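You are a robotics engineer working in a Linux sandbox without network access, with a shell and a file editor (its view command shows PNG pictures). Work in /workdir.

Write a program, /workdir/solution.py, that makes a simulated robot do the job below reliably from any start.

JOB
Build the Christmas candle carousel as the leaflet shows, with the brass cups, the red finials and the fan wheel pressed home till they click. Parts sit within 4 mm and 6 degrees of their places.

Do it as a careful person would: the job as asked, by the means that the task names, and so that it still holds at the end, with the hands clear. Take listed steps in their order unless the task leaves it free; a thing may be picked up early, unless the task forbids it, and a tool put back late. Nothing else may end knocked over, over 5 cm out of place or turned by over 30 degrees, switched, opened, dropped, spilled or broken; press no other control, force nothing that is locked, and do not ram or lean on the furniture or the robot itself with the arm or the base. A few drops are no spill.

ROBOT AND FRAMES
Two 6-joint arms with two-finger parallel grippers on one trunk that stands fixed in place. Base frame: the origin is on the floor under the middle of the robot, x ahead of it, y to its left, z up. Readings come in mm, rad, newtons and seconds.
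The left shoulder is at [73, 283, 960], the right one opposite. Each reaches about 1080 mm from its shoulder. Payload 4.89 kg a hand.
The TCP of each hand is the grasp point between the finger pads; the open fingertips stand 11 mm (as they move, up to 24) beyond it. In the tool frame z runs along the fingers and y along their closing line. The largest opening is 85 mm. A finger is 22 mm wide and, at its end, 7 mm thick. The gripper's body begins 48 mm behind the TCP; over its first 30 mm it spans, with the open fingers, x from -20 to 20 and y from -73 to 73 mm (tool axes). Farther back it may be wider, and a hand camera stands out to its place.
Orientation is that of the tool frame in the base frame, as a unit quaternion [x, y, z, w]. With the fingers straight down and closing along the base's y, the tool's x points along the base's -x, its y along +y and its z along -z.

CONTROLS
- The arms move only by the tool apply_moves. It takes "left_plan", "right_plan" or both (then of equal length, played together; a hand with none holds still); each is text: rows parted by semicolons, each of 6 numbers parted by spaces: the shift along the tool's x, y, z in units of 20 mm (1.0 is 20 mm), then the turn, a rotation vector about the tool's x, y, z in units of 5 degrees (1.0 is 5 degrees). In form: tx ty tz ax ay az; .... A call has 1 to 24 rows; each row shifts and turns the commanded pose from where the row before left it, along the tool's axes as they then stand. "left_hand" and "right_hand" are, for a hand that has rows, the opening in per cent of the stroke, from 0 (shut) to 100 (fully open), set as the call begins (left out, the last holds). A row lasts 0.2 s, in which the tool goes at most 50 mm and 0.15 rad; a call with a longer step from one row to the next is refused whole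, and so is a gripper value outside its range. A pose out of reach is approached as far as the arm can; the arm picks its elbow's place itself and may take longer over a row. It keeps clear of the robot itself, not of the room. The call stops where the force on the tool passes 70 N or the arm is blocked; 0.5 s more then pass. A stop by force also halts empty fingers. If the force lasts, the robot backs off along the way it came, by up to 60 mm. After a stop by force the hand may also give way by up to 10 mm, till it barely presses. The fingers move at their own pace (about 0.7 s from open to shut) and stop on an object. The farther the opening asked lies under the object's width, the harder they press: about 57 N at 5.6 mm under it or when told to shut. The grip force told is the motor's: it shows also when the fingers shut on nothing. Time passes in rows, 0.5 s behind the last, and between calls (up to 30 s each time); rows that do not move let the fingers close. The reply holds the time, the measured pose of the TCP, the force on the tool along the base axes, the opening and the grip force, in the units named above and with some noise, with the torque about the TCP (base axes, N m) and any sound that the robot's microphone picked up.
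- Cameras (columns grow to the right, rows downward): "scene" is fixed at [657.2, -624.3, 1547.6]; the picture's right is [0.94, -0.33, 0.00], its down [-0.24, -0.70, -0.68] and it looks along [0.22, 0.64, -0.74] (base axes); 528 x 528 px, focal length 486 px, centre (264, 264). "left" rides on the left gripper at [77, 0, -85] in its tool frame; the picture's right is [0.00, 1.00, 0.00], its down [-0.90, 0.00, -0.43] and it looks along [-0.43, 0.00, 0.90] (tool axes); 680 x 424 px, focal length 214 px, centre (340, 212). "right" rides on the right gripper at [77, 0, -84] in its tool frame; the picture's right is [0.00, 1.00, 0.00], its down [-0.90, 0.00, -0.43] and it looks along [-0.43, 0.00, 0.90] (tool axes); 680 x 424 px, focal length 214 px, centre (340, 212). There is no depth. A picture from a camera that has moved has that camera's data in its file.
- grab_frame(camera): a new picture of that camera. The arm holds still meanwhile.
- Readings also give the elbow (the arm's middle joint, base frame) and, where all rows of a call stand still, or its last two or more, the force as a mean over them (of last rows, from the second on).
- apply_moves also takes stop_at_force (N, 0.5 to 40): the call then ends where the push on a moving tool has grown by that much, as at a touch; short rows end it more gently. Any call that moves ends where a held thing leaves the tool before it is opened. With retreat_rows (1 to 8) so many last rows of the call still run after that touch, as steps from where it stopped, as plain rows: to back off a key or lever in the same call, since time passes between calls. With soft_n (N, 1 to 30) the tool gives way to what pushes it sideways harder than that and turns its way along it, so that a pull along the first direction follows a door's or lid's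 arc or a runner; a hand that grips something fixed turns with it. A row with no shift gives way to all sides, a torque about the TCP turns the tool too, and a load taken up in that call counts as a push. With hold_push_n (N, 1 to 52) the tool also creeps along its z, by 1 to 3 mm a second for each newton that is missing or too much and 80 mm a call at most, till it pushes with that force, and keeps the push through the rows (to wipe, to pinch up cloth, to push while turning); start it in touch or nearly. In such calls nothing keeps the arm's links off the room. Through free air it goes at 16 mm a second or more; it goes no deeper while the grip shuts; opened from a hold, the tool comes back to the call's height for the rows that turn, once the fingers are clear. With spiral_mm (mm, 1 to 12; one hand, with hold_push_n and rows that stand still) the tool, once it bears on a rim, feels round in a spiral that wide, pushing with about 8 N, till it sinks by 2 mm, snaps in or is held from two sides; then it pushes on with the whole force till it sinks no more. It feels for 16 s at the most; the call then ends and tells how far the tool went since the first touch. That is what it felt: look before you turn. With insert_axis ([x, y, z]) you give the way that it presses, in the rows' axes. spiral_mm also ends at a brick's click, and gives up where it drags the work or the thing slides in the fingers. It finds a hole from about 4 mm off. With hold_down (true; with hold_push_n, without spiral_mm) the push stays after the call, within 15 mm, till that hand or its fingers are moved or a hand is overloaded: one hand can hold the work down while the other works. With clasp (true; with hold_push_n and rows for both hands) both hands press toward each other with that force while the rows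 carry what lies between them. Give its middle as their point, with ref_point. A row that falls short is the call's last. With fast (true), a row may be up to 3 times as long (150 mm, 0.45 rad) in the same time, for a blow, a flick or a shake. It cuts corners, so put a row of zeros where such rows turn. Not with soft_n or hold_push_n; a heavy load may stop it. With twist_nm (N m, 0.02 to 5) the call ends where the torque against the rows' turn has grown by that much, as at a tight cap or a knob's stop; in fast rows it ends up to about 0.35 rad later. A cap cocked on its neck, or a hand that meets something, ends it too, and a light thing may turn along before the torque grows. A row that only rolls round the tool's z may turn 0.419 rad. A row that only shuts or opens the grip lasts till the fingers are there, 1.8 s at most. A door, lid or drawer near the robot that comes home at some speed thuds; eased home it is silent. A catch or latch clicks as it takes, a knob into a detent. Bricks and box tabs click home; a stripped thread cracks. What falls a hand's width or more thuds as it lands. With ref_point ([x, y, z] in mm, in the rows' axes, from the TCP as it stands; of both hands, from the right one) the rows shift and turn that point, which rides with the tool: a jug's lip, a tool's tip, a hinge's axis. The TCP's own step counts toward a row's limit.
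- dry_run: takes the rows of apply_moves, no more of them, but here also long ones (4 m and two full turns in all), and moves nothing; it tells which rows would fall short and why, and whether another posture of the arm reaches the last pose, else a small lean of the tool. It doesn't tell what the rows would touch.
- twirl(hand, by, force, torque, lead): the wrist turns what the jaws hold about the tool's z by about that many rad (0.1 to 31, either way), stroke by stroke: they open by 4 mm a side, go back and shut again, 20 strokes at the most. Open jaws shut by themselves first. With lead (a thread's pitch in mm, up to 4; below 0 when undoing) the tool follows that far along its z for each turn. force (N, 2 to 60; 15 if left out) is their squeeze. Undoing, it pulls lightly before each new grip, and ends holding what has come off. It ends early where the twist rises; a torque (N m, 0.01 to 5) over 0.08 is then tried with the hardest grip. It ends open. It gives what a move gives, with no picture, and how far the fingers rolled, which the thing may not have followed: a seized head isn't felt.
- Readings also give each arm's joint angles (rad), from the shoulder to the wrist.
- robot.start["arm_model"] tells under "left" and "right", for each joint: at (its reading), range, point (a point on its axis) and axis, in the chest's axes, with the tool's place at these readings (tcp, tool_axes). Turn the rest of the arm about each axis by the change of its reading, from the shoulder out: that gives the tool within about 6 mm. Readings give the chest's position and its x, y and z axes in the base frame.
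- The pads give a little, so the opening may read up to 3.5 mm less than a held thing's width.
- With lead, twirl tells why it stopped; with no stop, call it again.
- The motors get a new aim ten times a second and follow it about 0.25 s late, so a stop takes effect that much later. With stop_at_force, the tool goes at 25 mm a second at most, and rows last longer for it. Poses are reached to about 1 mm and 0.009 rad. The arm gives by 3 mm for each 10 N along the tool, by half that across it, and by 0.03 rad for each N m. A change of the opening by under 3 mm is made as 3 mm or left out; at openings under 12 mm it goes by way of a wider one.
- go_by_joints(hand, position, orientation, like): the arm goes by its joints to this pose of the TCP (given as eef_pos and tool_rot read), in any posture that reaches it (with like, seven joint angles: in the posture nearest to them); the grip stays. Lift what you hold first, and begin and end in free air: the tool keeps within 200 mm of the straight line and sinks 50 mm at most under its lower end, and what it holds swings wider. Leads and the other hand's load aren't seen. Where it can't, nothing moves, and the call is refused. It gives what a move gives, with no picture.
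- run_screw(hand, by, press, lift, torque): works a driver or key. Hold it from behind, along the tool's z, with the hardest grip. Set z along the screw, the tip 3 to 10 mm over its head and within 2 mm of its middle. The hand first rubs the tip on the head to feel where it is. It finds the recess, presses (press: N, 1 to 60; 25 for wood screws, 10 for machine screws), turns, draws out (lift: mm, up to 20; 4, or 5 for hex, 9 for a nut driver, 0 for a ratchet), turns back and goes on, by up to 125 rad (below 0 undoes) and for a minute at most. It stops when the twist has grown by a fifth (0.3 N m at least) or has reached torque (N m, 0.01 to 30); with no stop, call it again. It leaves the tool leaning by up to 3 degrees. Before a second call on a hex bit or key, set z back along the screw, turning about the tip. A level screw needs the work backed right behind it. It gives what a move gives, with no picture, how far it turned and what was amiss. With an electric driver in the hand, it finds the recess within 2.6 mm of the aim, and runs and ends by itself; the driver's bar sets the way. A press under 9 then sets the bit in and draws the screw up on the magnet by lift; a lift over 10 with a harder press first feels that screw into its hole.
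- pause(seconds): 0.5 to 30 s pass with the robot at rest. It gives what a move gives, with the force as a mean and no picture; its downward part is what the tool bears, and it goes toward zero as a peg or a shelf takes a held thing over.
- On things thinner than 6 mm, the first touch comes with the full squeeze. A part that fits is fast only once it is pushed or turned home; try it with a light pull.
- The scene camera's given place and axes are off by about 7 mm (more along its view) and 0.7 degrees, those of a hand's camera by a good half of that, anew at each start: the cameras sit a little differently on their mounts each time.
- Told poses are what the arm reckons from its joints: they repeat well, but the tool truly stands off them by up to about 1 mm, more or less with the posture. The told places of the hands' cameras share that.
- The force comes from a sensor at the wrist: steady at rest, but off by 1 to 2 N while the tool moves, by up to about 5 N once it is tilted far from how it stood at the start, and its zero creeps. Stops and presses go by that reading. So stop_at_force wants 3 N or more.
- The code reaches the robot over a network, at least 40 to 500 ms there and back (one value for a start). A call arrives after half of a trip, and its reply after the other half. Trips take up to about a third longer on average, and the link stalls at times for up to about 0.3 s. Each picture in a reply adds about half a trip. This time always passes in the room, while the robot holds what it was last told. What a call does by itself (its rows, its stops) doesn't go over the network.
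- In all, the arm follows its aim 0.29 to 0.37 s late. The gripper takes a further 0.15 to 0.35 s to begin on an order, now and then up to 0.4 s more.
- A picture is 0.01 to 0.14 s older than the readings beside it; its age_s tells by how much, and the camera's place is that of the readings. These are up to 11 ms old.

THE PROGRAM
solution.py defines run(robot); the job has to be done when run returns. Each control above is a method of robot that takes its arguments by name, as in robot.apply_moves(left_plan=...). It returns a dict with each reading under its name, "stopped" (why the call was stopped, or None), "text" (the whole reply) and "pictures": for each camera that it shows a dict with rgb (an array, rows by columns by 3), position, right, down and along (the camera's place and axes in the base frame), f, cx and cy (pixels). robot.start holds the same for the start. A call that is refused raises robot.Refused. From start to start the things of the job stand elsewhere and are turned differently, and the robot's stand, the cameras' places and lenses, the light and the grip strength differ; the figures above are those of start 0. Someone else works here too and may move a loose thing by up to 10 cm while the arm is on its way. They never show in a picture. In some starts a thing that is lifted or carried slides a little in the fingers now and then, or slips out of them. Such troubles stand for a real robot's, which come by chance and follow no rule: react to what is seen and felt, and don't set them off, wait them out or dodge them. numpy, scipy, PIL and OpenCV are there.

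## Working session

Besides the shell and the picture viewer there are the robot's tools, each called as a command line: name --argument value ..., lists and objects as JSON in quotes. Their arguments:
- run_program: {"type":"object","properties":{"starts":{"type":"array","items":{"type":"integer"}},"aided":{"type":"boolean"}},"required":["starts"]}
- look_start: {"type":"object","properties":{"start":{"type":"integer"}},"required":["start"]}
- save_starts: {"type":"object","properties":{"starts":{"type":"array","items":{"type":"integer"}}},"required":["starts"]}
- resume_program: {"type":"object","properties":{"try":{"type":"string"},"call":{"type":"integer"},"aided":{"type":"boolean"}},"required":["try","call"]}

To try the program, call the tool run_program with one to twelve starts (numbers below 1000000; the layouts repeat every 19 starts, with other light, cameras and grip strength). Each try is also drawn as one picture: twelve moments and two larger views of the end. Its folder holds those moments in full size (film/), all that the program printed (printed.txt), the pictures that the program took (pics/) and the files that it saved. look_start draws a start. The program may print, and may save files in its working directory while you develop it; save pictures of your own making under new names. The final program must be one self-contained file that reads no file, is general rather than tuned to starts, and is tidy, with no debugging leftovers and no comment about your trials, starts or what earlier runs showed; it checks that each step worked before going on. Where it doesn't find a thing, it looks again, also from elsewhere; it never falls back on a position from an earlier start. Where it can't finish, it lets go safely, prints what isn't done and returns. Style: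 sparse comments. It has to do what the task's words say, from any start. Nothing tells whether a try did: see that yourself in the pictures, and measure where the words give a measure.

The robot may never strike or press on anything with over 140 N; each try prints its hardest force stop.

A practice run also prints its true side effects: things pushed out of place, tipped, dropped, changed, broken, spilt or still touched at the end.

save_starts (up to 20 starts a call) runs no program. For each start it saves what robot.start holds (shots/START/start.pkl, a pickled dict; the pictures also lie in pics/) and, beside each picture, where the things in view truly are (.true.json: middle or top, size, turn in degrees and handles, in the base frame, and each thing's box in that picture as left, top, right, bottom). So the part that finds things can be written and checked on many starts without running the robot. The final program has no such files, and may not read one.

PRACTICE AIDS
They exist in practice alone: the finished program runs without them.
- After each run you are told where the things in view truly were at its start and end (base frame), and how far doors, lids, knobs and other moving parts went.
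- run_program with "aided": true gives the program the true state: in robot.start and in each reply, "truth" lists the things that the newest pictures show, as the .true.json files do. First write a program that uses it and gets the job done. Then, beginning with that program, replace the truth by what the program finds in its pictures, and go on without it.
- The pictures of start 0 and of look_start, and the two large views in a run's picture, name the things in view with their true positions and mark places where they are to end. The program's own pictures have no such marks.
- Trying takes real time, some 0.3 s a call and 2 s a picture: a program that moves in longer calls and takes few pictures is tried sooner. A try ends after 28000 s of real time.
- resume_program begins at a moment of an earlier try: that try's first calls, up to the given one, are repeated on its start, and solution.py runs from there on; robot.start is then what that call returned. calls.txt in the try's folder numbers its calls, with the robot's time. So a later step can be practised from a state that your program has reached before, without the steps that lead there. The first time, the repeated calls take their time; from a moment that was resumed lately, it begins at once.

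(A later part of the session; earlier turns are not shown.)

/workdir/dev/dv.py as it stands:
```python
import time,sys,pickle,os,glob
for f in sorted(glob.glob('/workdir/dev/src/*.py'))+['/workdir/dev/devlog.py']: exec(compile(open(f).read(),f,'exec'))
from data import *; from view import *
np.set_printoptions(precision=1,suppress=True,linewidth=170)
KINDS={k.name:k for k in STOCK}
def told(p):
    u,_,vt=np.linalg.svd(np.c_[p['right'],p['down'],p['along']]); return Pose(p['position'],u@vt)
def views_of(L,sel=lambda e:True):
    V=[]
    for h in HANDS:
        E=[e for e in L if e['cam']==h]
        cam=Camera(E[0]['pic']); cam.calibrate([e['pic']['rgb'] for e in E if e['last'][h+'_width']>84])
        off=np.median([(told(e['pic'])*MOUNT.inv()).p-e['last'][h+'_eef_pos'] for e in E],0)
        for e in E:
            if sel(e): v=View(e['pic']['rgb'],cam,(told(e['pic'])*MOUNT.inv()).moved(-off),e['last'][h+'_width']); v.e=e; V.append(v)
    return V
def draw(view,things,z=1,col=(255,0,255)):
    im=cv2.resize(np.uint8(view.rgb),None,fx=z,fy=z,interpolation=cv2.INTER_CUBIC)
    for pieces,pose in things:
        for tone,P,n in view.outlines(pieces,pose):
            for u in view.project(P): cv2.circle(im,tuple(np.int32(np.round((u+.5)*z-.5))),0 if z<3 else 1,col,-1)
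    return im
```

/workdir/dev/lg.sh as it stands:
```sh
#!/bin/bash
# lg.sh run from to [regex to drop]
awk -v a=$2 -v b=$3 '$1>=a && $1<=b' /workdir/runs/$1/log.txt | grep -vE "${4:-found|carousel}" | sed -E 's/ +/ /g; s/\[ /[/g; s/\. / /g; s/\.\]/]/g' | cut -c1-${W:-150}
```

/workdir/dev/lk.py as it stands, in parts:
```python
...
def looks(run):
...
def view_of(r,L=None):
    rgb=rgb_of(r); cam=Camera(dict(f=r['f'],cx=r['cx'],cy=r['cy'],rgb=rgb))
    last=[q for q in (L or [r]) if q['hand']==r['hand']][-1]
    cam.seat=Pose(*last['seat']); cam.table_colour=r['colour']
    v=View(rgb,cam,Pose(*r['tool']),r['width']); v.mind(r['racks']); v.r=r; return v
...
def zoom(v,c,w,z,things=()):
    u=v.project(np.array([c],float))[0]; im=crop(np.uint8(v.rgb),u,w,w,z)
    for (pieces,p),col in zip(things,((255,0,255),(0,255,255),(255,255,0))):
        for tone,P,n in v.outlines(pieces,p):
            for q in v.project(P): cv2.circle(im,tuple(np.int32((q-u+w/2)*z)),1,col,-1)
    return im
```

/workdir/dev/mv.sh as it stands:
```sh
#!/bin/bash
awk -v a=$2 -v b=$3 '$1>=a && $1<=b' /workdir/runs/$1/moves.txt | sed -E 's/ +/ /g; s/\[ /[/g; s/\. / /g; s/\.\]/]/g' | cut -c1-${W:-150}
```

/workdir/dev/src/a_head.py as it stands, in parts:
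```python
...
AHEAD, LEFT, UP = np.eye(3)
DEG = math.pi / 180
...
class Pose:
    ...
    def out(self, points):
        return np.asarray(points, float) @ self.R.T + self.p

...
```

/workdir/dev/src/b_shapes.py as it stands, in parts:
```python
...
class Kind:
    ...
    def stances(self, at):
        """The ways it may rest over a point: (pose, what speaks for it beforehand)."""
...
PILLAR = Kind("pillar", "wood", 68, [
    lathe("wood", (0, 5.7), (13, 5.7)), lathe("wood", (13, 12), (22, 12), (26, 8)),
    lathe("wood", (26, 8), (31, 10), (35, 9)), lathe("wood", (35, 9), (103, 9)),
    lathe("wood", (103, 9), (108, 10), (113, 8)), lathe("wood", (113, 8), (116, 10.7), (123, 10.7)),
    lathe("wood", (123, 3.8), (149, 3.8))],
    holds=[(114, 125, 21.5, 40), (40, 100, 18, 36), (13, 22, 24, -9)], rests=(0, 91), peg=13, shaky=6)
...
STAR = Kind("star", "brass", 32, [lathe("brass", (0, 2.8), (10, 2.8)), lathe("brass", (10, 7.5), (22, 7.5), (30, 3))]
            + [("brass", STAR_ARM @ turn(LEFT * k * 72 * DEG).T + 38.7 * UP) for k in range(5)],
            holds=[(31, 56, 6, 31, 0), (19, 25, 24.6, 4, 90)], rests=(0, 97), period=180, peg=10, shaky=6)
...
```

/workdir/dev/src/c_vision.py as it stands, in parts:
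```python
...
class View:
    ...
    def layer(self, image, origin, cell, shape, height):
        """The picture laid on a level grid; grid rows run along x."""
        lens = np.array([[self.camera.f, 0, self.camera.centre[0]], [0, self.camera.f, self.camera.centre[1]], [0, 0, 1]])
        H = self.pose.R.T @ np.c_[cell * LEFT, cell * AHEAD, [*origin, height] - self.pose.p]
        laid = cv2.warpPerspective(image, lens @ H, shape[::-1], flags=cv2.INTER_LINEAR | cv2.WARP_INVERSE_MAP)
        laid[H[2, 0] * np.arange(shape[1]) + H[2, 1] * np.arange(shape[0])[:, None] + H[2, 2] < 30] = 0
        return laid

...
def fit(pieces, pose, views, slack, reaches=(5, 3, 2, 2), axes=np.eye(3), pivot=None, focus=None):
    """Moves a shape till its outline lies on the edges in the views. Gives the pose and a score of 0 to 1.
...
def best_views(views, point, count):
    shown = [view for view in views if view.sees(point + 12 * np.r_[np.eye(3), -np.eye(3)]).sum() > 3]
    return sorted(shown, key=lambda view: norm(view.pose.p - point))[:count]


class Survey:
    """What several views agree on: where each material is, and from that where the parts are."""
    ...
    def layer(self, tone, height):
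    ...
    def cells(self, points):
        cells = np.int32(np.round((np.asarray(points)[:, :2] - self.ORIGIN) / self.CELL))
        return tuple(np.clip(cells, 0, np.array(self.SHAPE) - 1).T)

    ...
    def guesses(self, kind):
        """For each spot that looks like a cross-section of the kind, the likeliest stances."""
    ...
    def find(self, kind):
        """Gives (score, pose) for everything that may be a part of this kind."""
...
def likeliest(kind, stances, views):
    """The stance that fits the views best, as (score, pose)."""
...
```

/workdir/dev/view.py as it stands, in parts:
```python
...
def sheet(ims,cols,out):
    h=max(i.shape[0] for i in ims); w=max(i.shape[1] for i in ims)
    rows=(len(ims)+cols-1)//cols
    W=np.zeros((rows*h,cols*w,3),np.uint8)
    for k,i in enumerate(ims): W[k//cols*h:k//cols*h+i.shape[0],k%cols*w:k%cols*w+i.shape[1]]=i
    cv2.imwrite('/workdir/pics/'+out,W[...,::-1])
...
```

```bash
cd /workdir/dev; ./lg.sh 014_start2 243 300 found | head -12; echo ...;  ./lg.sh 014_start2 500 585 'found|carousel|hole' | head -60; grep "^23[5-8] " /workdir/runs/014_start2/moves.txt | cut -c1-250; grep -E "^23[5-8]" /workdir/runs/014_start2/calls.txt | cut -c1-400
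```

```text
274 82 carousel 0.86 [925.8 -32.1 739.8] 76.3 | true [925 -32 750] y-104 t0
274 98 target [720 12 740] [925.8 -32.1 740 ] []
274 98 drag left 0.6 [-205.8 44.1 0 ] 20
279 98 carousel 0.83 [925.5 -32.3 739.1] 76.4 | true [925 -32 750] y-104 t0
286 98 carousel 0.81 [719.8 11.6 739.3] 76.9 | true [719 12 750] y-103 t0
286 100 cost turntable [[4]]
286 100 PLAN turntable t0 right lean 20 c0.9 [957 -210 876] t20 r-9 s741 26 -> SEAT [715 10 878] t20 r7 s608 26
292 100 refit turntable 0.89 0.93 [961.3 -209 837 ] 0 moved [-0.2 -0.1 -0.3] | true [961 -209 837] y-106 t0
294 101 refit turntable 0.89 0.9 [961.3 -209 836.6] 0 moved [0.2 0.1 -0.4] | true [961 -209 837] y-106 t0
296 101 picked turntable right lean 20 w 7.9 err [0.3 0 -0.2]
300 101 held turntable 0.000 [0.5 0 0 ] 0 at [718.7 10.5 875.1] | true [718 10 876] y-103 t1
300 101 carousel 0.89 [719.6 11.5 739.7] 76.8 | true [719 12 750] y-103 t0
...
500 127 refit pillar 0.83 0.87 [798.3 528.4 750.9] 91 moved [0.5 -0.5 -0.5] 
502 127 refit pillar 0.84 0.91 [798.4 527.7 750.8] 91 moved [0.2 -0.7 -0.8] 
504 127 picked pillar left lean 45 w 18.0 err [-0.2 0 -0 ]
509 128 slid pillar 0.050 [-2 0 2] 0 at [734.4 89.8 856.3] | true [734 90 858] y-114 t1
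512 128 touch pillar [0.5 0.1 11.7] F [1 -0.5 0.4]
514 128 held pillar 0.000 [0.5 0 -0.5] 0 at [734.9 90.6 857.2] | true [733 91 859] y-114 t1
516 128 touch pillar [-0.1 -0.3 11.7] F [0.7 -0.1 2.2]
518 128 held pillar 0.010 [1 0 -0.5] 0 at [734.4 90.2 857.4] | true [732 91 859] y-115 t1
523 128 touch pillar [-1.9 -0 11.6] F [0 0.4 1.6]
525 128 held pillar 0.014 [1 0 -0.5] 0 at [732.8 90.4 857.1] | true [730 91 859] y-116 t2
529 128 touch pillar [2.2 -0.3 11.5] F [1 -0.1 0.8]
531 129 held pillar 0.032 [2 0 -1.5] 0 at [736.8 90.1 856.6] | true [734 91 859] y-116 t3
533 129 touch pillar [-0.2 1.9 11.6] F [0.8 0 1.3]
535 129 slid pillar 0.047 [0.5 0 -0.5] 2 at [734 91.9 857.2] | true [732 92 859] y-116 t4
537 129 wedged 11.12
538 129 touch pillar [2.2 -2.2 11 ] F [0.7 0.1 1.8]
540 129 held pillar 0.005 [1 0 -1] 0 at [735.8 88.4 856.2] | true [734 89 858] y-116 t3
542 129 touch pillar [-0.7 -1.9 11.5] F [0.3 -0.8 1.3]
544 129 held pillar 0.011 [1 0 -1] 0 at [733.7 88.5 857 ] | true [732 89 859] y-117 t4
546 129 wedged 11.11
547 129 touch pillar [2.8 1.2 11 ] F [1.2 -0.7 1.3]
549 129 held pillar 0.045 [0 0 -1] 2 at [737.1 92.3 856.6] | true [735 93 859] y-117 t5
551 130 wedged 11.03
552 130 touch pillar [-3.8 0.4 11 ] F [0.9 0.3 1.6]
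554 130 slid pillar 0.075 [1 0 -1.5] 2 at [729.6 91 855.9] | true [728 92 859] y-117 t6
557 130 wedged 10.38
558 130 touch pillar [5.2 -1.2 10.2] F [0.6 -0.5 1.2]
560 130 held pillar 0.008 [0 0 -0.5] 2 at [738.8 89.5 855.6] | true [739 90 859] y-117 t7
562 130 wedged 10.72
563 130 touch pillar [-5.2 1.2 10.6] F [-0.2 0 1.3]
565 130 held pillar 0.028 [0 0 -0.5] 2 at [728.5 91.4 855.8] | true [728 91 859] y-117 t8
567 130 wedged 9.72
568 130 touch pillar [6.8 -2.1 9.7] F [0.4 0.3 1.7]
571 130 held pillar 0.036 [0.5 0 -1 ] 2 at [740.5 89.5 857.7] | true [740 89 861] y-117 t9
573 131 wedged 10.33
574 131 touch pillar [1.2 -0.9 10.1] F [1.1 -0.3 2.2]
576 131 held pillar 0.040 [1 0 -1] 2 at [735.2 89.7 855 ] | true [735 90 858] y-117 t11
578 131 wedged 9.63
579 131 touch pillar [1.1 -1.1 9.5] F [0.4 -0.2 1.2]
581 131 TROUBLE the pillar does not go in
585 131 held pillar 0.019 [2 0 -1.5] 2 at [926.8 177.5 778.5] | true [926 182 778] y4 t104
235 471.9 r [828.   14.8 786.3] e [-0.4  0.3 -0.3] 0.3 F [ 0.2 -0.2  0.3] w 56.0   {'stop_at_force': 5}
236 473.7 r [828.2  13.8 780.8] e [-0.2 -0.7  8.2] 0.2 F [ 0.9 -0.1  0.5] w 56.0  stopped in row 6 (right hand): the force on the tool changed by as muc {'stop_at_force': 5}
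237 479.2 r [702.5  11.1 775.6] e [0.9 0.2 0.3] 0.2 F [ 0.5  0.2 -0.3] w 56.0   
238 480.5 r [691.2  10.5 775.5] e [ 1.1 -0.1  0.2] 0.2 F [ 0.8  0.2 -0.5] w 56.0   
235 471.9 s apply_moves
236 473.7 s apply_moves
237 479.2 s apply_moves
238 480.5 s apply_moves
```

```bash
cd /workdir/dev; ./lg.sh 014_start2 620 665 'found|carousel|hole' | head -20; echo ...;  ./lg.sh 014_start2 755 800 'found|carousel|hole' | head -20; echo; ./mv.sh 014_start2 508 517;  ./lg.sh 014_start3 520 600 'found|carousel|hole' | head -24
```

```text
620 135 sits turntable 0.83 [0 0.2 -0.2] 0.2 | true [717 12 839] y-105 t0
620 135 sits tree 0.74 [-0.7 -1.7 -0.6] 0.7 | true [683 21 801] y-131 t0
620 135 sits tree 0.68 [2.5 0.8 -0.9] 0.4 | true [726 -22 800] y-31 t0
620 135 sits tree 0.74 [-1.6 1.6 -0.7] 0.6 | true [741 37 800] y73 t0
620 135 sits cup 0.5 [-0.1 0 -0.4] 0.2 | true [660 74 765] y45 t0
620 135 sits cup 0.54 [-0.2 -0.2 -0.5] 0.1 
620 135 sits cup 0.57 [-0.2 -0.5 -0.5] 0.1 
620 135 sits cup 0.55 [-0.1 0.1 -0.3] 0.6 
620 135 sits pillar 0.67 [-0.1 -0.1 0.1] 0.1 | true [699 -66 822] y-129 t0
620 145 cost pillar [[6]]
620 145 PLAN pillar t90 left lean 45 c1.2 [926 190 770] t45 r-83 s757 36 -> SEAT [717 94 832] t45 r-3 s483 36
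625 145 refit pillar 0.85 0.87 [927 178.2 751.2] 90 moved [0.4 -1 -0.3] 
627 145 refit pillar 0.85 0.9 [927 177.7 751.3] 90 moved [-0.1 -0.4 -0.5] 
629 145 picked pillar left lean 45 w 17.6 err [-0.2 -0 0 ]
634 145 slid pillar 0.058 [-2 0 2] 0 at [734.9 89.6 858.5] | true [736 90 861] y-117 t0
636 145 touch pillar [1.5 -0.6 11.4] F [0.4 -0.3 0.6]
638 146 held pillar 0.000 [0.5 0 -0.5] 0 at [734.3 89.8 857.1] | true [732 90 859] y-117 t1
641 146 touch pillar [0.2 -0.7 11.4] F [0.3 0.1 1.3]
643 146 held pillar 0.000 [0.5 0 -0.5] 0 at [734.4 89.9 856.9] | true [733 90 859] y-117 t2
647 146 touch pillar [-1.9 1.3 11.4] F [0.2 -0.1 1.2]
...
755 152 sits turntable 0.81 [-0 0.3 -0.3] 0.1 | true [717 12 839] y-105 t0
755 152 sits tree 0.76 [-1.2 -2.6 -0.9] 1.1 | true [683 21 801] y-131 t0
755 152 sits tree 0.7 [3.6 1.3 -0.6] 0.7 | true [726 -22 800] y-31 t0
755 152 sits tree 0.76 [-2.4 2.6 -0.7] 1.0 | true [741 37 800] y73 t0
755 152 sits cup 0.6 [0.2 -0.2 -0.5] 0.9 | true [660 74 765] y45 t0
755 153 sits cup 0.56 [-0.1 0.1 -0.7] 0.3 
755 153 sits cup 0.53 [0 -0.2 -0.3] 0.5 
755 153 sits cup 0.52 [-0.2 -0.1 -0.1] 0.3 
755 153 sits pillar 0.71 [-0.2 0.2 -0.1] 0.1 | true [699 -66 822] y-129 t0
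755 162 cost pillar [[6]]
755 162 PLAN pillar t90 left lean 52 c1.2 [927 185 771] t38 r-86 s760 36 -> SEAT [716 94 830] t52 r-3 s475 36
760 162 refit pillar 0.84 0.88 [927.4 176 750.8] 90 moved [0.3 -0.9 -0.9] 
762 162 refit pillar 0.85 0.89 [927.4 175.6 750.9] 90 moved [-0.1 -0.4 -0.8] 
764 162 picked pillar left lean 52 w 18.0 err [0 0 -0.4]
768 162 slid pillar 0.058 [-1 0 1.5] -2 at [734.7 90.7 858.2] | true [735 90 860] y-113 t0
770 162 touch pillar [1.4 -0.3 11.5] F [0.3 -0.3 1.9]
772 162 held pillar 0.000 [0 0 0] 0 at [735.3 90.7 857.2] | true [734 91 859] y-113 t3
774 162 touch pillar [0.5 -0.1 11.4] F [0.2 0 1.9]
776 163 held pillar 0.000 [0.5 0 -0.5] 0 at [734.3 90.2 856.5] | true [733 90 859] y-114 t3
781 163 touch pillar [-1.5 0.3 11.5] F [0.8 -0.8 1.7]

508 993.8 l [715.8 93.7 867.9] e [-1.2 -0.1 -1 ] 0.2 F [1.1 1.5 -1.8] w 18.0 
510 995.9 l [714.6 94.7 849.7] e [0.7 -0.3 0.3] 0.3 F [1.3 1 -1.9] w 18.0 {'stop_at_force': 8}
511 997.0 l [714.2 95.1 849.6] e [0.3 0.1 0.2] 0.2 F [1 1 -1.4] w 18.0 {'stop_at_force': 8}
512 998.8 l [714.3 95 843.6] e [0.4 0 21.7] 0.2 F [2.1 1 -1.4] w 18.0 stopped in row 6 (left hand): the force on the tool changed by as much {'stop_at
513 1000.2 l [714.1 95.1 868.3] e [-0.2 0.1 -0.3] 0.2 F [1 1 -2.6] w 18.0 
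515 1002.4 l [713.4 95 849.5] e [-0.3 0 0.1] 0.2 F [1.7 1.1 -1.7] w 18.0 {'stop_at_force': 8}
516 1004.3 l [713.5 94.7 843.6] e [-0.2 -0.3 21.7] 0.2 F [1.7 0.9 -0.4] w 18.0 stopped in row 6 (left hand): the force on the tool changed by as much 
517 1005.8 l [713.6 94.6 868.4] e [0.1 -0.1 -0.2] 0.0 F [1.7 0.4 -2.3] w 18.0 
521 137 held pillar 0.000 [0 0 0.5] 0 at [755.9 78.5 859.4] | true [756 78 859] y-158 t1
523 137 touch pillar [-0.8 0.5 -0.1] F [0.3 0.3 2.1]
526 137 sits pillar 0.83 [-0.6 0.1 0.7] 0.3 | true [755 79 822] y-158 t0
526 137 cost pillar [[3]]
526 137 PLAN pillar t0 left lean 10 c1.0 [776 317 861] t10 r1 s584 40 -> SEAT [782 -78 861] t10 r10 s736 40
529 138 other 0.18 [771.6 317.6 746.9] 0
529 138 refit pillar 0.03 0.05 [771.5 317.6 821.4] 0 moved [-4.4 0.5 -0.1] 
529 138 cost pillar [[3]]
529 138 PLAN pillar t0 left lean 10 c1.0 [771 318 861] t10 r4 s578 40 -> SEAT [782 -78 861] t10 r10 s736 40
531 138 refit pillar 0.03 0.11 [769.6 320.3 821.4] 0 moved [-2 2.7 -0.1] 
533 139 refit pillar 0.04 0.19 [764.8 316.9 821.1] 0 moved [-4.7 -3.3 -0.4] 
533 139 cost pillar [[3]]
533 139 PLAN pillar t0 left lean 10 c1.0 [765 317 861] t10 r6 s571 40 -> SEAT [782 -78 861] t10 r10 s736 40
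536 139 refit pillar 0.0 0.0 [764.8 316.9 821.5] 0 moved [0 0 0] 
536 139 TROUBLE the pillar is not where it was
567 142 sits turntable 0.8 [-0.2 -0.1 -0.9] 0.2 | true [769 0 839] y-79 t0
567 142 sits tree 0.68 [-0.8 2.1 -1.1] 0.5 | true [734 -8 801] y-169 t0
567 142 sits tree 0.72 [-1.7 -1.8 -1.5] 1.0 | true [792 -27 800] y54 t0
567 142 sits tree 0.67 [2.1 -0.3 -1.3] 0.7 | true [780 33 800] y148 t0
567 142 sits cup 0.52 [0.1 0.4 -0.6] 0.8 | true [693 36 765] y126 t0
567 142 sits cup 0.51 [-0.3 -0.2 -1.1] 0.7 
567 142 sits cup 0.56 [0.2 -0.8 -1.5] 0.6 
567 143 sits cup 0.56 [0.3 0.1 -1.2] 0.9 
567 143 sits pillar 0.72 [0.5 -0.1 -0.9] 0.3 | true [755 79 822] y-158 t0
```

```bash
cd /workdir/dev; cat t1.py; grep -h " slid " /workdir/runs/01[0-4]*/log.txt | sed -E 's/ +/ /g; s/\[ /[/g; s/\. / /g; s/\.\]/]/g' | cut -c1-110
```

```text
from lk import *
import collections
S=collections.defaultdict(list)
for run in [os.path.basename(d) for a in sys.argv[1:] for d in sorted(glob.glob('/workdir/runs/'+a))]:
    L=looks(run); prev=None
    for r in L:
        first=not(prev and prev['held']); prev=r
        if not r['held'] or not first or r['held'][0]=='candle': continue
        k=KINDS[r['held'][0]]; v=view_of(r,L); held=Pose(*r['held'][1:]); tool=v.tool
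        pads=(fingertip(r['width'])-8)*UP
        hulls=[c for n,p,R,s in r['parts'] for _,c in placed(KINDS[n].pieces,Pose(p,R)) if c[:,2].max()>(tool*held).p[2]+5]
        v.racks[:]=0
        m,gain=slide(k,held,pads,v.with_blind(v.shadow(hulls)))
        c0,c1=[(tool*h).out(k.height/2*UP) for h in (held,m*held)]; t=true_of(r,k.name,c0)
        if t and norm(t['centre']-c0)>25: t=None
        e=(t['centre']-c0) if t else None
        if gain>0.04 or t and norm(e)>3: print(run[4:],r['call'],k.name,'gain %.3f'%gain,c1-c0,'%.0f'%(rotvec(m.R)[1]/DEG),'true',e,t and t['tilt'])
        S[k.name].append(gain)
print({k:len(v) for k,v in S.items()})
281 43 slid cup 0.053 [0 0 2] -2 at [701.5 64.5 797.4] 
308 44 slid pillar 0.100 [1 0 -1] -2 at [771.3 89.6 859.1] | true [770 90 859] y-47 t0
46 26 slid cross bar 0.175 [0 0 3.5] 0 at [801.5 516.8 770.4] | true [802 517 767] y30 t0
365 58 slid pillar 0.057 [1 0 1] 0 at [750.7 172.5 858.7] | true [750 172 859] y-88 t1
248 61 slid cup 0.113 [0.5 0 4 ] 0 at [640 -166.8 780.9] 
157 57 slid turntable 0.059 [0 0 0] 2 at [766.7 68.8 874.9] | true [768 70 875] y136 t2
163 58 slid turntable 0.125 [0.5 0 -0.5] -2 at [765.4 67.4 874.3] | true [765 66 875] y136 t3
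384 71 slid pillar 0.051 [1 0 1] 2 at [789 148.4 858.3] | true [786 148 858] y-116 t2
446 78 slid finial 0.057 [-3 0 3] 0 at [700.9 238.3 781.3] | true [701 238 781] y180 t1
462 81 slid finial 0.106 [0 0 2] -2 at [787.1 146.5 933.3] | true [785 146 933] y168 t1
498 85 slid finial 0.121 [0.5 0 2 ] 0 at [748.5 -6.7 932.8] | true [748 -7 933] y-161 t0
44 28 slid finial 0.055 [-1 0 3] 0 at [803.1 231.8 774.4] | true [802 232 775] y40 t90
330 58 slid finial 0.121 [0.5 0 2 ] 0 at [800.4 225.5 781 ] | true [799 224 781] y28 t9
387 65 slid finial 0.074 [-0.5 0 2 ] -2 at [784.4 -33.5 933.7] | true [784 -34 933] y-173 t0
111 53 slid finial 0.110 [-0.5 0 2.5] 0 at [863 199 774.8] | true [861 199 774] y89 t92
174 59 slid tree 0.340 [1 0 4] -2 at [733.7 -2.6 833.2] | true [734 -3 829] y65 t0
410 77 slid finial 0.068 [-1 0 3] 0 at [770.1 -80.4 933.9] | true [770 -81 934] y-30 t0
323 60 slid pillar 0.070 [1 0 1] 0 at [786.8 30.3 857.6] | true [784 30 857] y-159 t1
341 61 slid pillar 0.083 [-1.5 0 3.5] 2 at [745.3 184.3 859 ] | true [743 184 859] y-113 t1
44 26 slid finial 0.148 [-1.5 0 4.5] 0 at [872.9 172.1 774.8] | true [872 172 775] y8 t88
63 28 slid finial 0.191 [0 0 2.5] 0 at [745.7 -149.2 775.1] | true [744 -149 775] y170 t91
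82 30 slid cross bar 0.046 [0 0 2] 0 at [782.7 538.5 771.2] | true [783 538 771] y30 t1
111 33 slid turntable 0.045 [1.5 0 -3 ] 0 at [768.5 12.5 875.3] | true [768 12 857] y-76 t0
317 79 slid cup 0.095 [0.5 0 2.5] 0 at [755.4 95.1 799.3] | true [755 93 800] y11 t1
385 101 slid finial 0.193 [-0.5 0 3 ] 0 at [860.9 -139.8 774.7] | true [860 -140 773] y112 t94
61 28 slid finial 0.050 [-1.5 0 4 ] 0 at [692.9 150 775 ] | true [693 150 775] y-9 t91
447 92 slid finial 0.057 [-2.5 0 3.5] 0 at [697.4 -148.9 781.5] | true [699 -148 782] y-165 t1
463 96 slid finial 0.093 [0.5 0 1.5] -2 at [770.5 -68.6 934 ] | true [770 -68 934] y-175 t1
488 100 slid finial 0.060 [-1 0 3] 0 at [704 419.9 774.6] | true [704 420 774] y-46 t90
520 102 slid finial 0.060 [0 0 2] 0 at [783.2 90 934.3] | true [782 90 934] y168 t1
509 128 slid pillar 0.050 [-2 0 2] 0 at [734.4 89.8 856.3] | true [734 90 858] y-114 t1
535 129 slid pillar 0.047 [0.5 0 -0.5] 2 at [734 91.9 857.2] | true [732 92 859] y-116 t4
554 130 slid pillar 0.075 [1 0 -1.5] 2 at [729.6 91 855.9] | true [728 92 859] y-117 t6
634 145 slid pillar 0.058 [-2 0 2] 0 at [734.9 89.6 858.5] | true [736 90 861] y-117 t0
663 147 slid pillar 0.060 [0.5 0 -1 ] 2 at [735.9 87.8 856.7] | true [734 88 859] y-117 t5
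687 148 slid pillar 0.065 [1 0 -1] 2 at [739.7 89.4 856.2] | true [739 90 859] y-118 t8
768 162 slid pillar 0.058 [-1 0 1.5] -2 at [734.7 90.7 858.2] | true [735 90 860] y-113 t0
814 165 slid pillar 0.045 [0.5 0 -1 ] 2 at [738.4 89.7 856.4] | true [737 90 859] y-116 t7
164 71 slid cup 0.079 [-1.5 0 4 ] 0 at [712.8 -415.3 778.4] 
301 104 slid tree 0.277 [0.5 0 4.5] -2 at [793.8 -25.9 832.8] | true [794 -26 829] y54 t0
```

```bash
cd /workdir/dev; cat > t5.py <<'E'
from lk import *
for run in ('014_start2','014_start3'):
    L=looks(run)
    T=[t for r in L[-14:] for t in r['truth'] if t['name']=='star' or 'star' in t['name']]
    print(run,T[:1] and (T[0]['centre'],T[0]['tilt'],T[0]['yaw']), [ (n,p.round()) for n,p,R,s in L[-1]['parts'] if n=='base'])
    V=[view_of(r,L) for r in L[-14:]]
    s=Survey(V)
    print([(round(sc,2),p.out(30*UP).round(),round(p.tilt/DEG)) for sc,p in s.find(STAR)])
    if T:
        c=np.array(T[0]['centre'],float); B=best_views(V,c,4)
        sheet([zoom(v,c,70,5,[]) for v in B],4,run+'.png')
E
python3 t5.py; cd /workdir/pics; python3 -c "
import cv2,numpy as np,os
I=[cv2.imread(f) for f in ('014_start2.png','014_start3.png') if os.path.exists(f)]
cv2.imwrite('a.png',np.vstack(I))"
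```

```text
014_start2 ([816.0, 318.0, 747.0], 97, -147.0) [('base', array([717.,  12., 740.]))]
[(0.21, array([667.,  78., 771.]), 0), (0.18, array([771., -52., 771.]), 0), (0.22, array([792.,  44., 771.]), 0), (0.21, array([639., -23., 771.]), 0), (0.37, array([816., 317., 747.]), 96)]
014_start3 ([731.0, 471.0, 747.0], 97, 136.0) [('base', array([769.,   0., 740.]))]
[(0.23, array([830.,  71., 770.]), 0), (0.21, array([708., -63., 769.]), 0), (0.17, array([840., -44., 768.]), 0), (0.23, array([697.,  39., 769.]), 0), (0.22, array([692.,  37., 772.]), 0)]
```

View /workdir/pics/a.png

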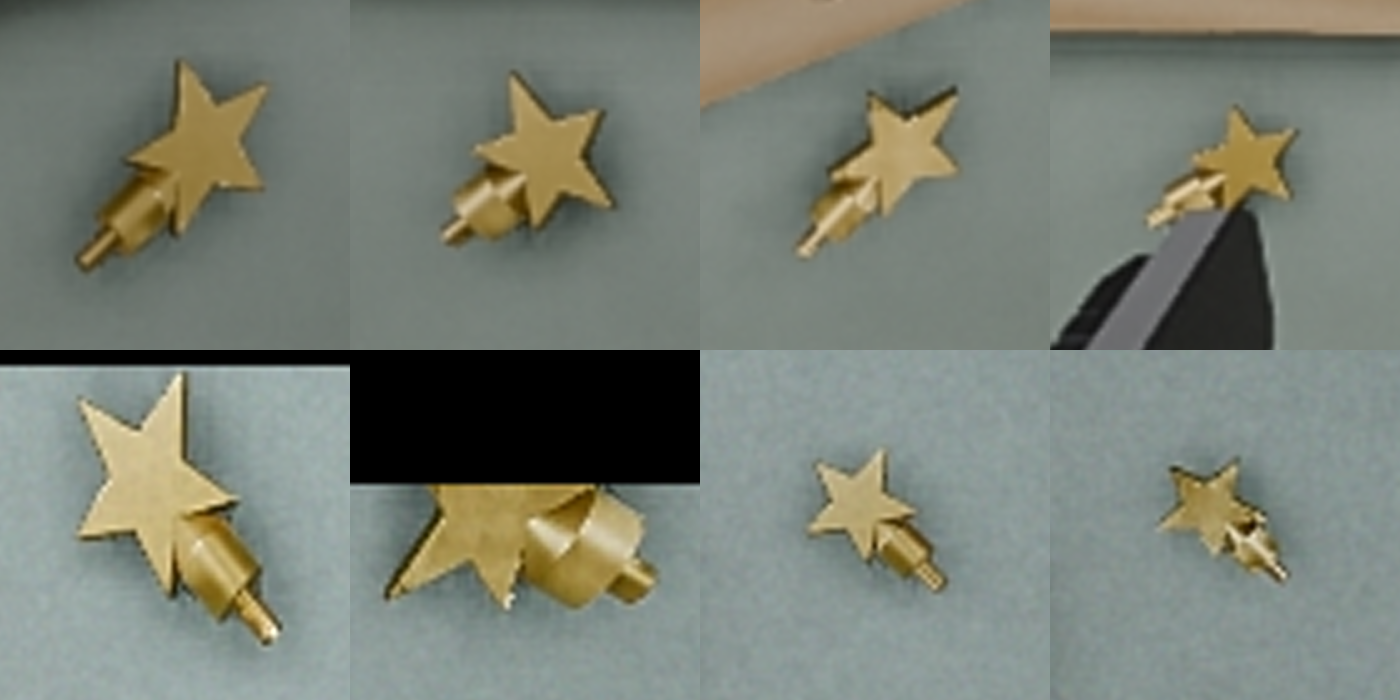

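```bash
cd /workdir/dev; cat > t5.py <<'E'
from lk import *
for run in ('014_start2','014_start3'):
    L=looks(run)
    T=[t for r in L[-14:] for t in r['truth'] if 'star' in t['name']]; c=np.array(T[0]['centre'],float)
    V=[view_of(r,L) for r in L[-14:]]
    s=Survey(V)
    for st in s.guesses(STAR): print(st[0][0].out(STAR.middle).round(),[round(p.tilt/DEG) for p,o in st][:9])
    cell=s.cells([c]); i,j=cell[0][0],cell[1][0]
    print((s.layer('brass',745)[i-10:i+11:2,j-10:j+11:2]*9).astype(int))
    B=best_views(V,c,7); st=list(STAR.stances(c)); sc,p=likeliest(STAR,st,B); print(sc,p.out(30*UP),p.tilt/DEG,[round(fit(STAR.pieces,p,[v],[.1]*6,(2,))[1],2) for v in B])
    sheet([zoom(v,c,70,5,[(STAR.pieces,p)]) for v in B[:4]],4,run+'.png')
E
python3 t5.py; cd /workdir/pics; python3 -c "
import cv2,numpy as np,os
I=[cv2.imread(f) for f in ('014_start2.png','014_start3.png') if os.path.exists(f)]
cv2.imwrite('a.png',np.vstack(I))"
```

```text
[659.  82. 772.] [0, 0, 0, 0, 0, 0, 0, 0, 97]
[770. -59. 772.] [0, 0, 0, 0, 0, 0, 0, 0, 97]
[791.  49. 772.] [0, 0, 0, 0, 0, 0, 0, 0, 97]
[635. -29. 772.] [0, 0, 0, 0, 0, 0, 0, 0, 97]
[809. 319. 772.] [0, 97, 97, 97, 97, 97, 97, 97, 97]
[[0 0 0 0 0 0 0 0 0 0 0]
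 [0 0 0 0 0 0 0 0 0 0 0]
 [0 0 0 0 0 1 0 0 0 0 0]
 [0 0 0 0 0 3 3 1 1 0 0]
 [0 0 0 0 3 4 4 4 2 0 0]
 [0 0 0 5 6 5 5 4 1 0 0]
 [0 0 4 4 3 6 4 1 2 0 0]
 [0 0 4 4 6 4 0 0 0 0 0]
 [0 1 0 0 0 0 0 0 0 0 0]
 [0 0 0 0 0 0 0 0 0 0 0]
 [0 0 0 0 0 0 0 0 0 0 0]]
0.381628733302003 [815.8 317.4 747.5] 96.05015649786614 [0.5, 0.35, 0.19, 0.31, 0.55, 0.14, 0.0]
[824.  70. 772.] [0, 0, 0, 0, 0, 0, 0, 0, 97]
[710. -68. 772.] [0, 0, 0, 0, 0, 0, 0, 0, 97]
[842. -44. 772.] [0, 0, 0, 0, 0, 0, 0, 0, 97]
[695.  46. 772.] [0, 0, 0, 0, 0, 0, 0, 0, 97]
[692.  19. 782.] [0, 0, 0, 0, 0, 0, 0, 0, 97]
[[0 0 0 0 0 0 0 0 0 0 0]
 [0 0 0 0 0 0 0 0 0 0 0]
 [0 0 1 0 1 1 0 0 0 0 0]
 [0 0 0 2 1 1 0 0 0 0 0]
 [0 0 3 3 2 2 2 0 0 0 0]
 [0 0 1 2 2 2 7 1 0 0 0]
 [0 0 0 0 2 4 1 3 0 0 0]
 [0 0 0 0 0 0 7 5 0 0 0]
 [0 0 0 0 0 0 0 1 2 0 0]
 [0 0 0 0 0 0 0 0 0 0 0]
 [0 0 0 0 0 0 0 0 0 0 0]]
0.41142064826208874 [729.8 471.7 746.7] 96.05809126114201 [0.3, 0.57, 0.17, 0.24, 0.36, 0.46, 0.37]
```

View /workdir/pics/a.png

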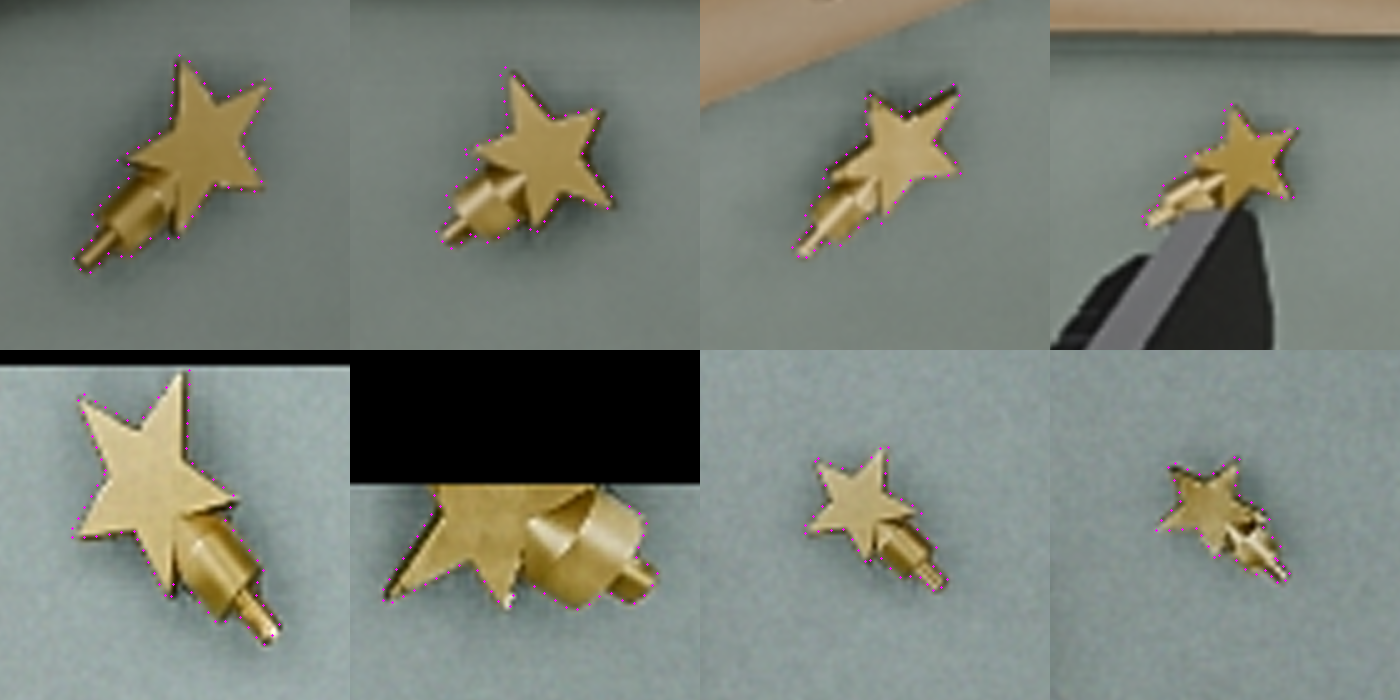

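```bash
cd /workdir/dev; grep -E "pillar" /workdir/runs/014_start3/log.txt | grep -E "found|PLAN|down" | sed -E 's/ +/ /g' | cut -c1-140; echo; grep -hE "found pillar" /workdir/runs/01[0-4]*/log.txt | awk '{print $5}' | sort -n | tr '\n' ' '
```

```text
32 21 found pillar 0.81 [797.9 364.6 821.5] 0 | true [798. 364. 821.] y-88 t0
32 21 found pillar 0.8 [800.1 304.8 821.5] 0 | true [800. 304. 821.] y-88 t0
89 49 found pillar 0.87 [798.1 364.7 821.5] 0 | true [798. 364. 821.] y-88 t0
89 49 found pillar 0.78 [800.2 304.7 821.5] 0 | true [800. 304. 821.] y-88 t0
89 51 PLAN pillar t0 left lean 45 c1.2 [783. 298. 832.] t45 r-20 s505 36 -> spot t91 [800. 642. 770.] t46 r-42 s745 36
104 52 down pillar [ 0. 0. -0.7]
196 76 found pillar 0.78 [798.4 364.7 821.5] 0 | true [798. 364. 821.] y-88 t0
247 95 found pillar 0.8 [797.8 364.7 821.5] 0 | true [798. 364. 821.] y-88 t0
247 95 found pillar 0.34 [776.1 317.1 821.5] 0 
507 136 PLAN pillar t0 left lean 0 c1.0 [798. 365. 861.] t0 r-43 s643 40 -> SEAT [756. 79. 861.] t0 r4 s679 40
526 137 PLAN pillar t0 left lean 10 c1.0 [776. 317. 861.] t10 r1 s584 40 -> SEAT [782. -78. 861.] t10 r10 s736 40
529 138 PLAN pillar t0 left lean 10 c1.0 [771. 318. 861.] t10 r4 s578 40 -> SEAT [782. -78. 861.] t10 r10 s736 40
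533 139 PLAN pillar t0 left lean 10 c1.0 [765. 317. 861.] t10 r6 s571 40 -> SEAT [782. -78. 861.] t10 r10 s736 40
567 151 found pillar 0.72 [800.7 631.6 751.8] 90 
567 151 PLAN pillar t90 left lean 45 c1.2 [801. 642. 770.] t45 r-44 s750 36 -> SEAT [765. -82. 832.] t45 r-35 s662 36

0.34 0.37 0.57 0.57 0.62 0.64 0.64 0.65 0.65 0.67 0.68 0.68 0.68 0.68 0.69 0.71 0.72 0.72 0.73 0.73 0.73 0.73 0.73 0.73 0.74 0.75 0.75 0.75 0.75 0.75 0.76 0.76 0.76 0.76 0.77 0.77 0.77 0.77 0.77 0.77 0.78 0.78 0.78 0.78 0.78 0.78 0.78 0.79 0.79 0.79 0.79 0.79 0.79 0.79 0.79 0.79 0.79 0.8 0.8 0.8 0.8 0.8 0.8 0.8 0.8 0.8 0.81 0.81 0.81 0.81 0.81 0.81 0.81 0.81 0.81 0.82 0.82 0.82 0.82 0.82 0.82 0.82 0.82 0.82 0.82 0.82 0.83 0.83 0.83 0.83 0.83 0.83 0.83 0.83 0.83 0.83 0.83 0.83 0.83 0.83 0.83 0.83 0.84 0.84 0.84 0.84 0.84 0.84 0.84 0.84 0.84 0.85 0.85 0.85 0.85 0.85 0.85 0.85 0.85 0.85 0.85 0.85 0.85 0.85 0.85 0.86 0.86 0.86 0.86 0.86 0.86 0.86 0.86 0.87 0.87 0.87 0.87 0.87 0.87 0.87 0.87 0.87 0.87 0.88 0.88 0.88 0.88 0.88 0.88 0.88 0.88 0.88 0.89 0.89 0.89 0.89 0.89 0.89 0.89 0.89 0.89 0.89 0.89 0.9 0.9 0.9 0.9 0.9 0.9 0.9 0.9 0.91 0.91 0.91 0.91 0.91 0.91 0.93 0.93 0.93 0.93 0.93 0.93 0.94 0.95 0.95 0.95 0.95 0.95 0.96 0.96 
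```

```bash
cd /workdir/dev; cat > t5.py <<'E'
from lk import *
run='014_start3'; L=looks(run); c=np.array([800.7,631.6,751.8]); ims=[]
for call in (196,247):
    V=[view_of(r,L) for r in [r for r in L if r['call']<=call][-14:]]
    s=Survey(V)
    print([(st[0][0].out(PILLAR.middle).round().tolist(),round(st[0][0].tilt/DEG)) for st in s.guesses(PILLAR)])
    B=best_views(V,c,7); st=list(PILLAR.stances(c)); sc,p=likeliest(PILLAR,st,B); print(len(B),sc,p.out(75*UP),p.tilt/DEG, s.area[s.cells(p.out(0.6*PILLAR.sparse+0.4*PILLAR.middle))].mean())
    im=np.dstack([s.layer('wood',750)*255,s.area*60,s.bare*120]).astype(np.uint8)[::-1,::-1]
    ims.append(cv2.resize(im,None,fx=1.25,fy=1.25))
    ims.append(cv2.resize(np.uint8(B[0].rgb),(700,300)))
sheet(ims,2,'a.png')
E
python3 t5.py
```

```text
[([800.0, 367.0, 815.0], 0), ([713.0, -614.0, 828.0], 0), ([1025.0, 625.0, 815.0], 0), ([779.0, 343.0, 815.0], 0), ([848.0, -611.0, 815.0], 0), ([737.0, -257.0, 808.0], 0), ([773.0, 313.0, 815.0], 0), ([698.0, 730.0, 815.0], 0), ([1094.0, 718.0, 815.0], 0)]
7 0.6898218411510623 [800.7 632.2 751. ] 90.60270982215201 1.0
[([800.0, 370.0, 815.0], 0), ([716.0, -641.0, 815.0], 0), ([728.0, 304.0, 815.0], 0), ([716.0, -611.0, 815.0], 0), ([875.0, 703.0, 815.0], 0), ([728.0, -302.0, 815.0], 0), ([1046.0, 619.0, 815.0], 0), ([725.0, -269.0, 815.0], 0), ([785.0, 304.0, 815.0], 0)]
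7 0.6946424884926703 [800.7 632.1 751.1] 90.40113998514678 1.0
```

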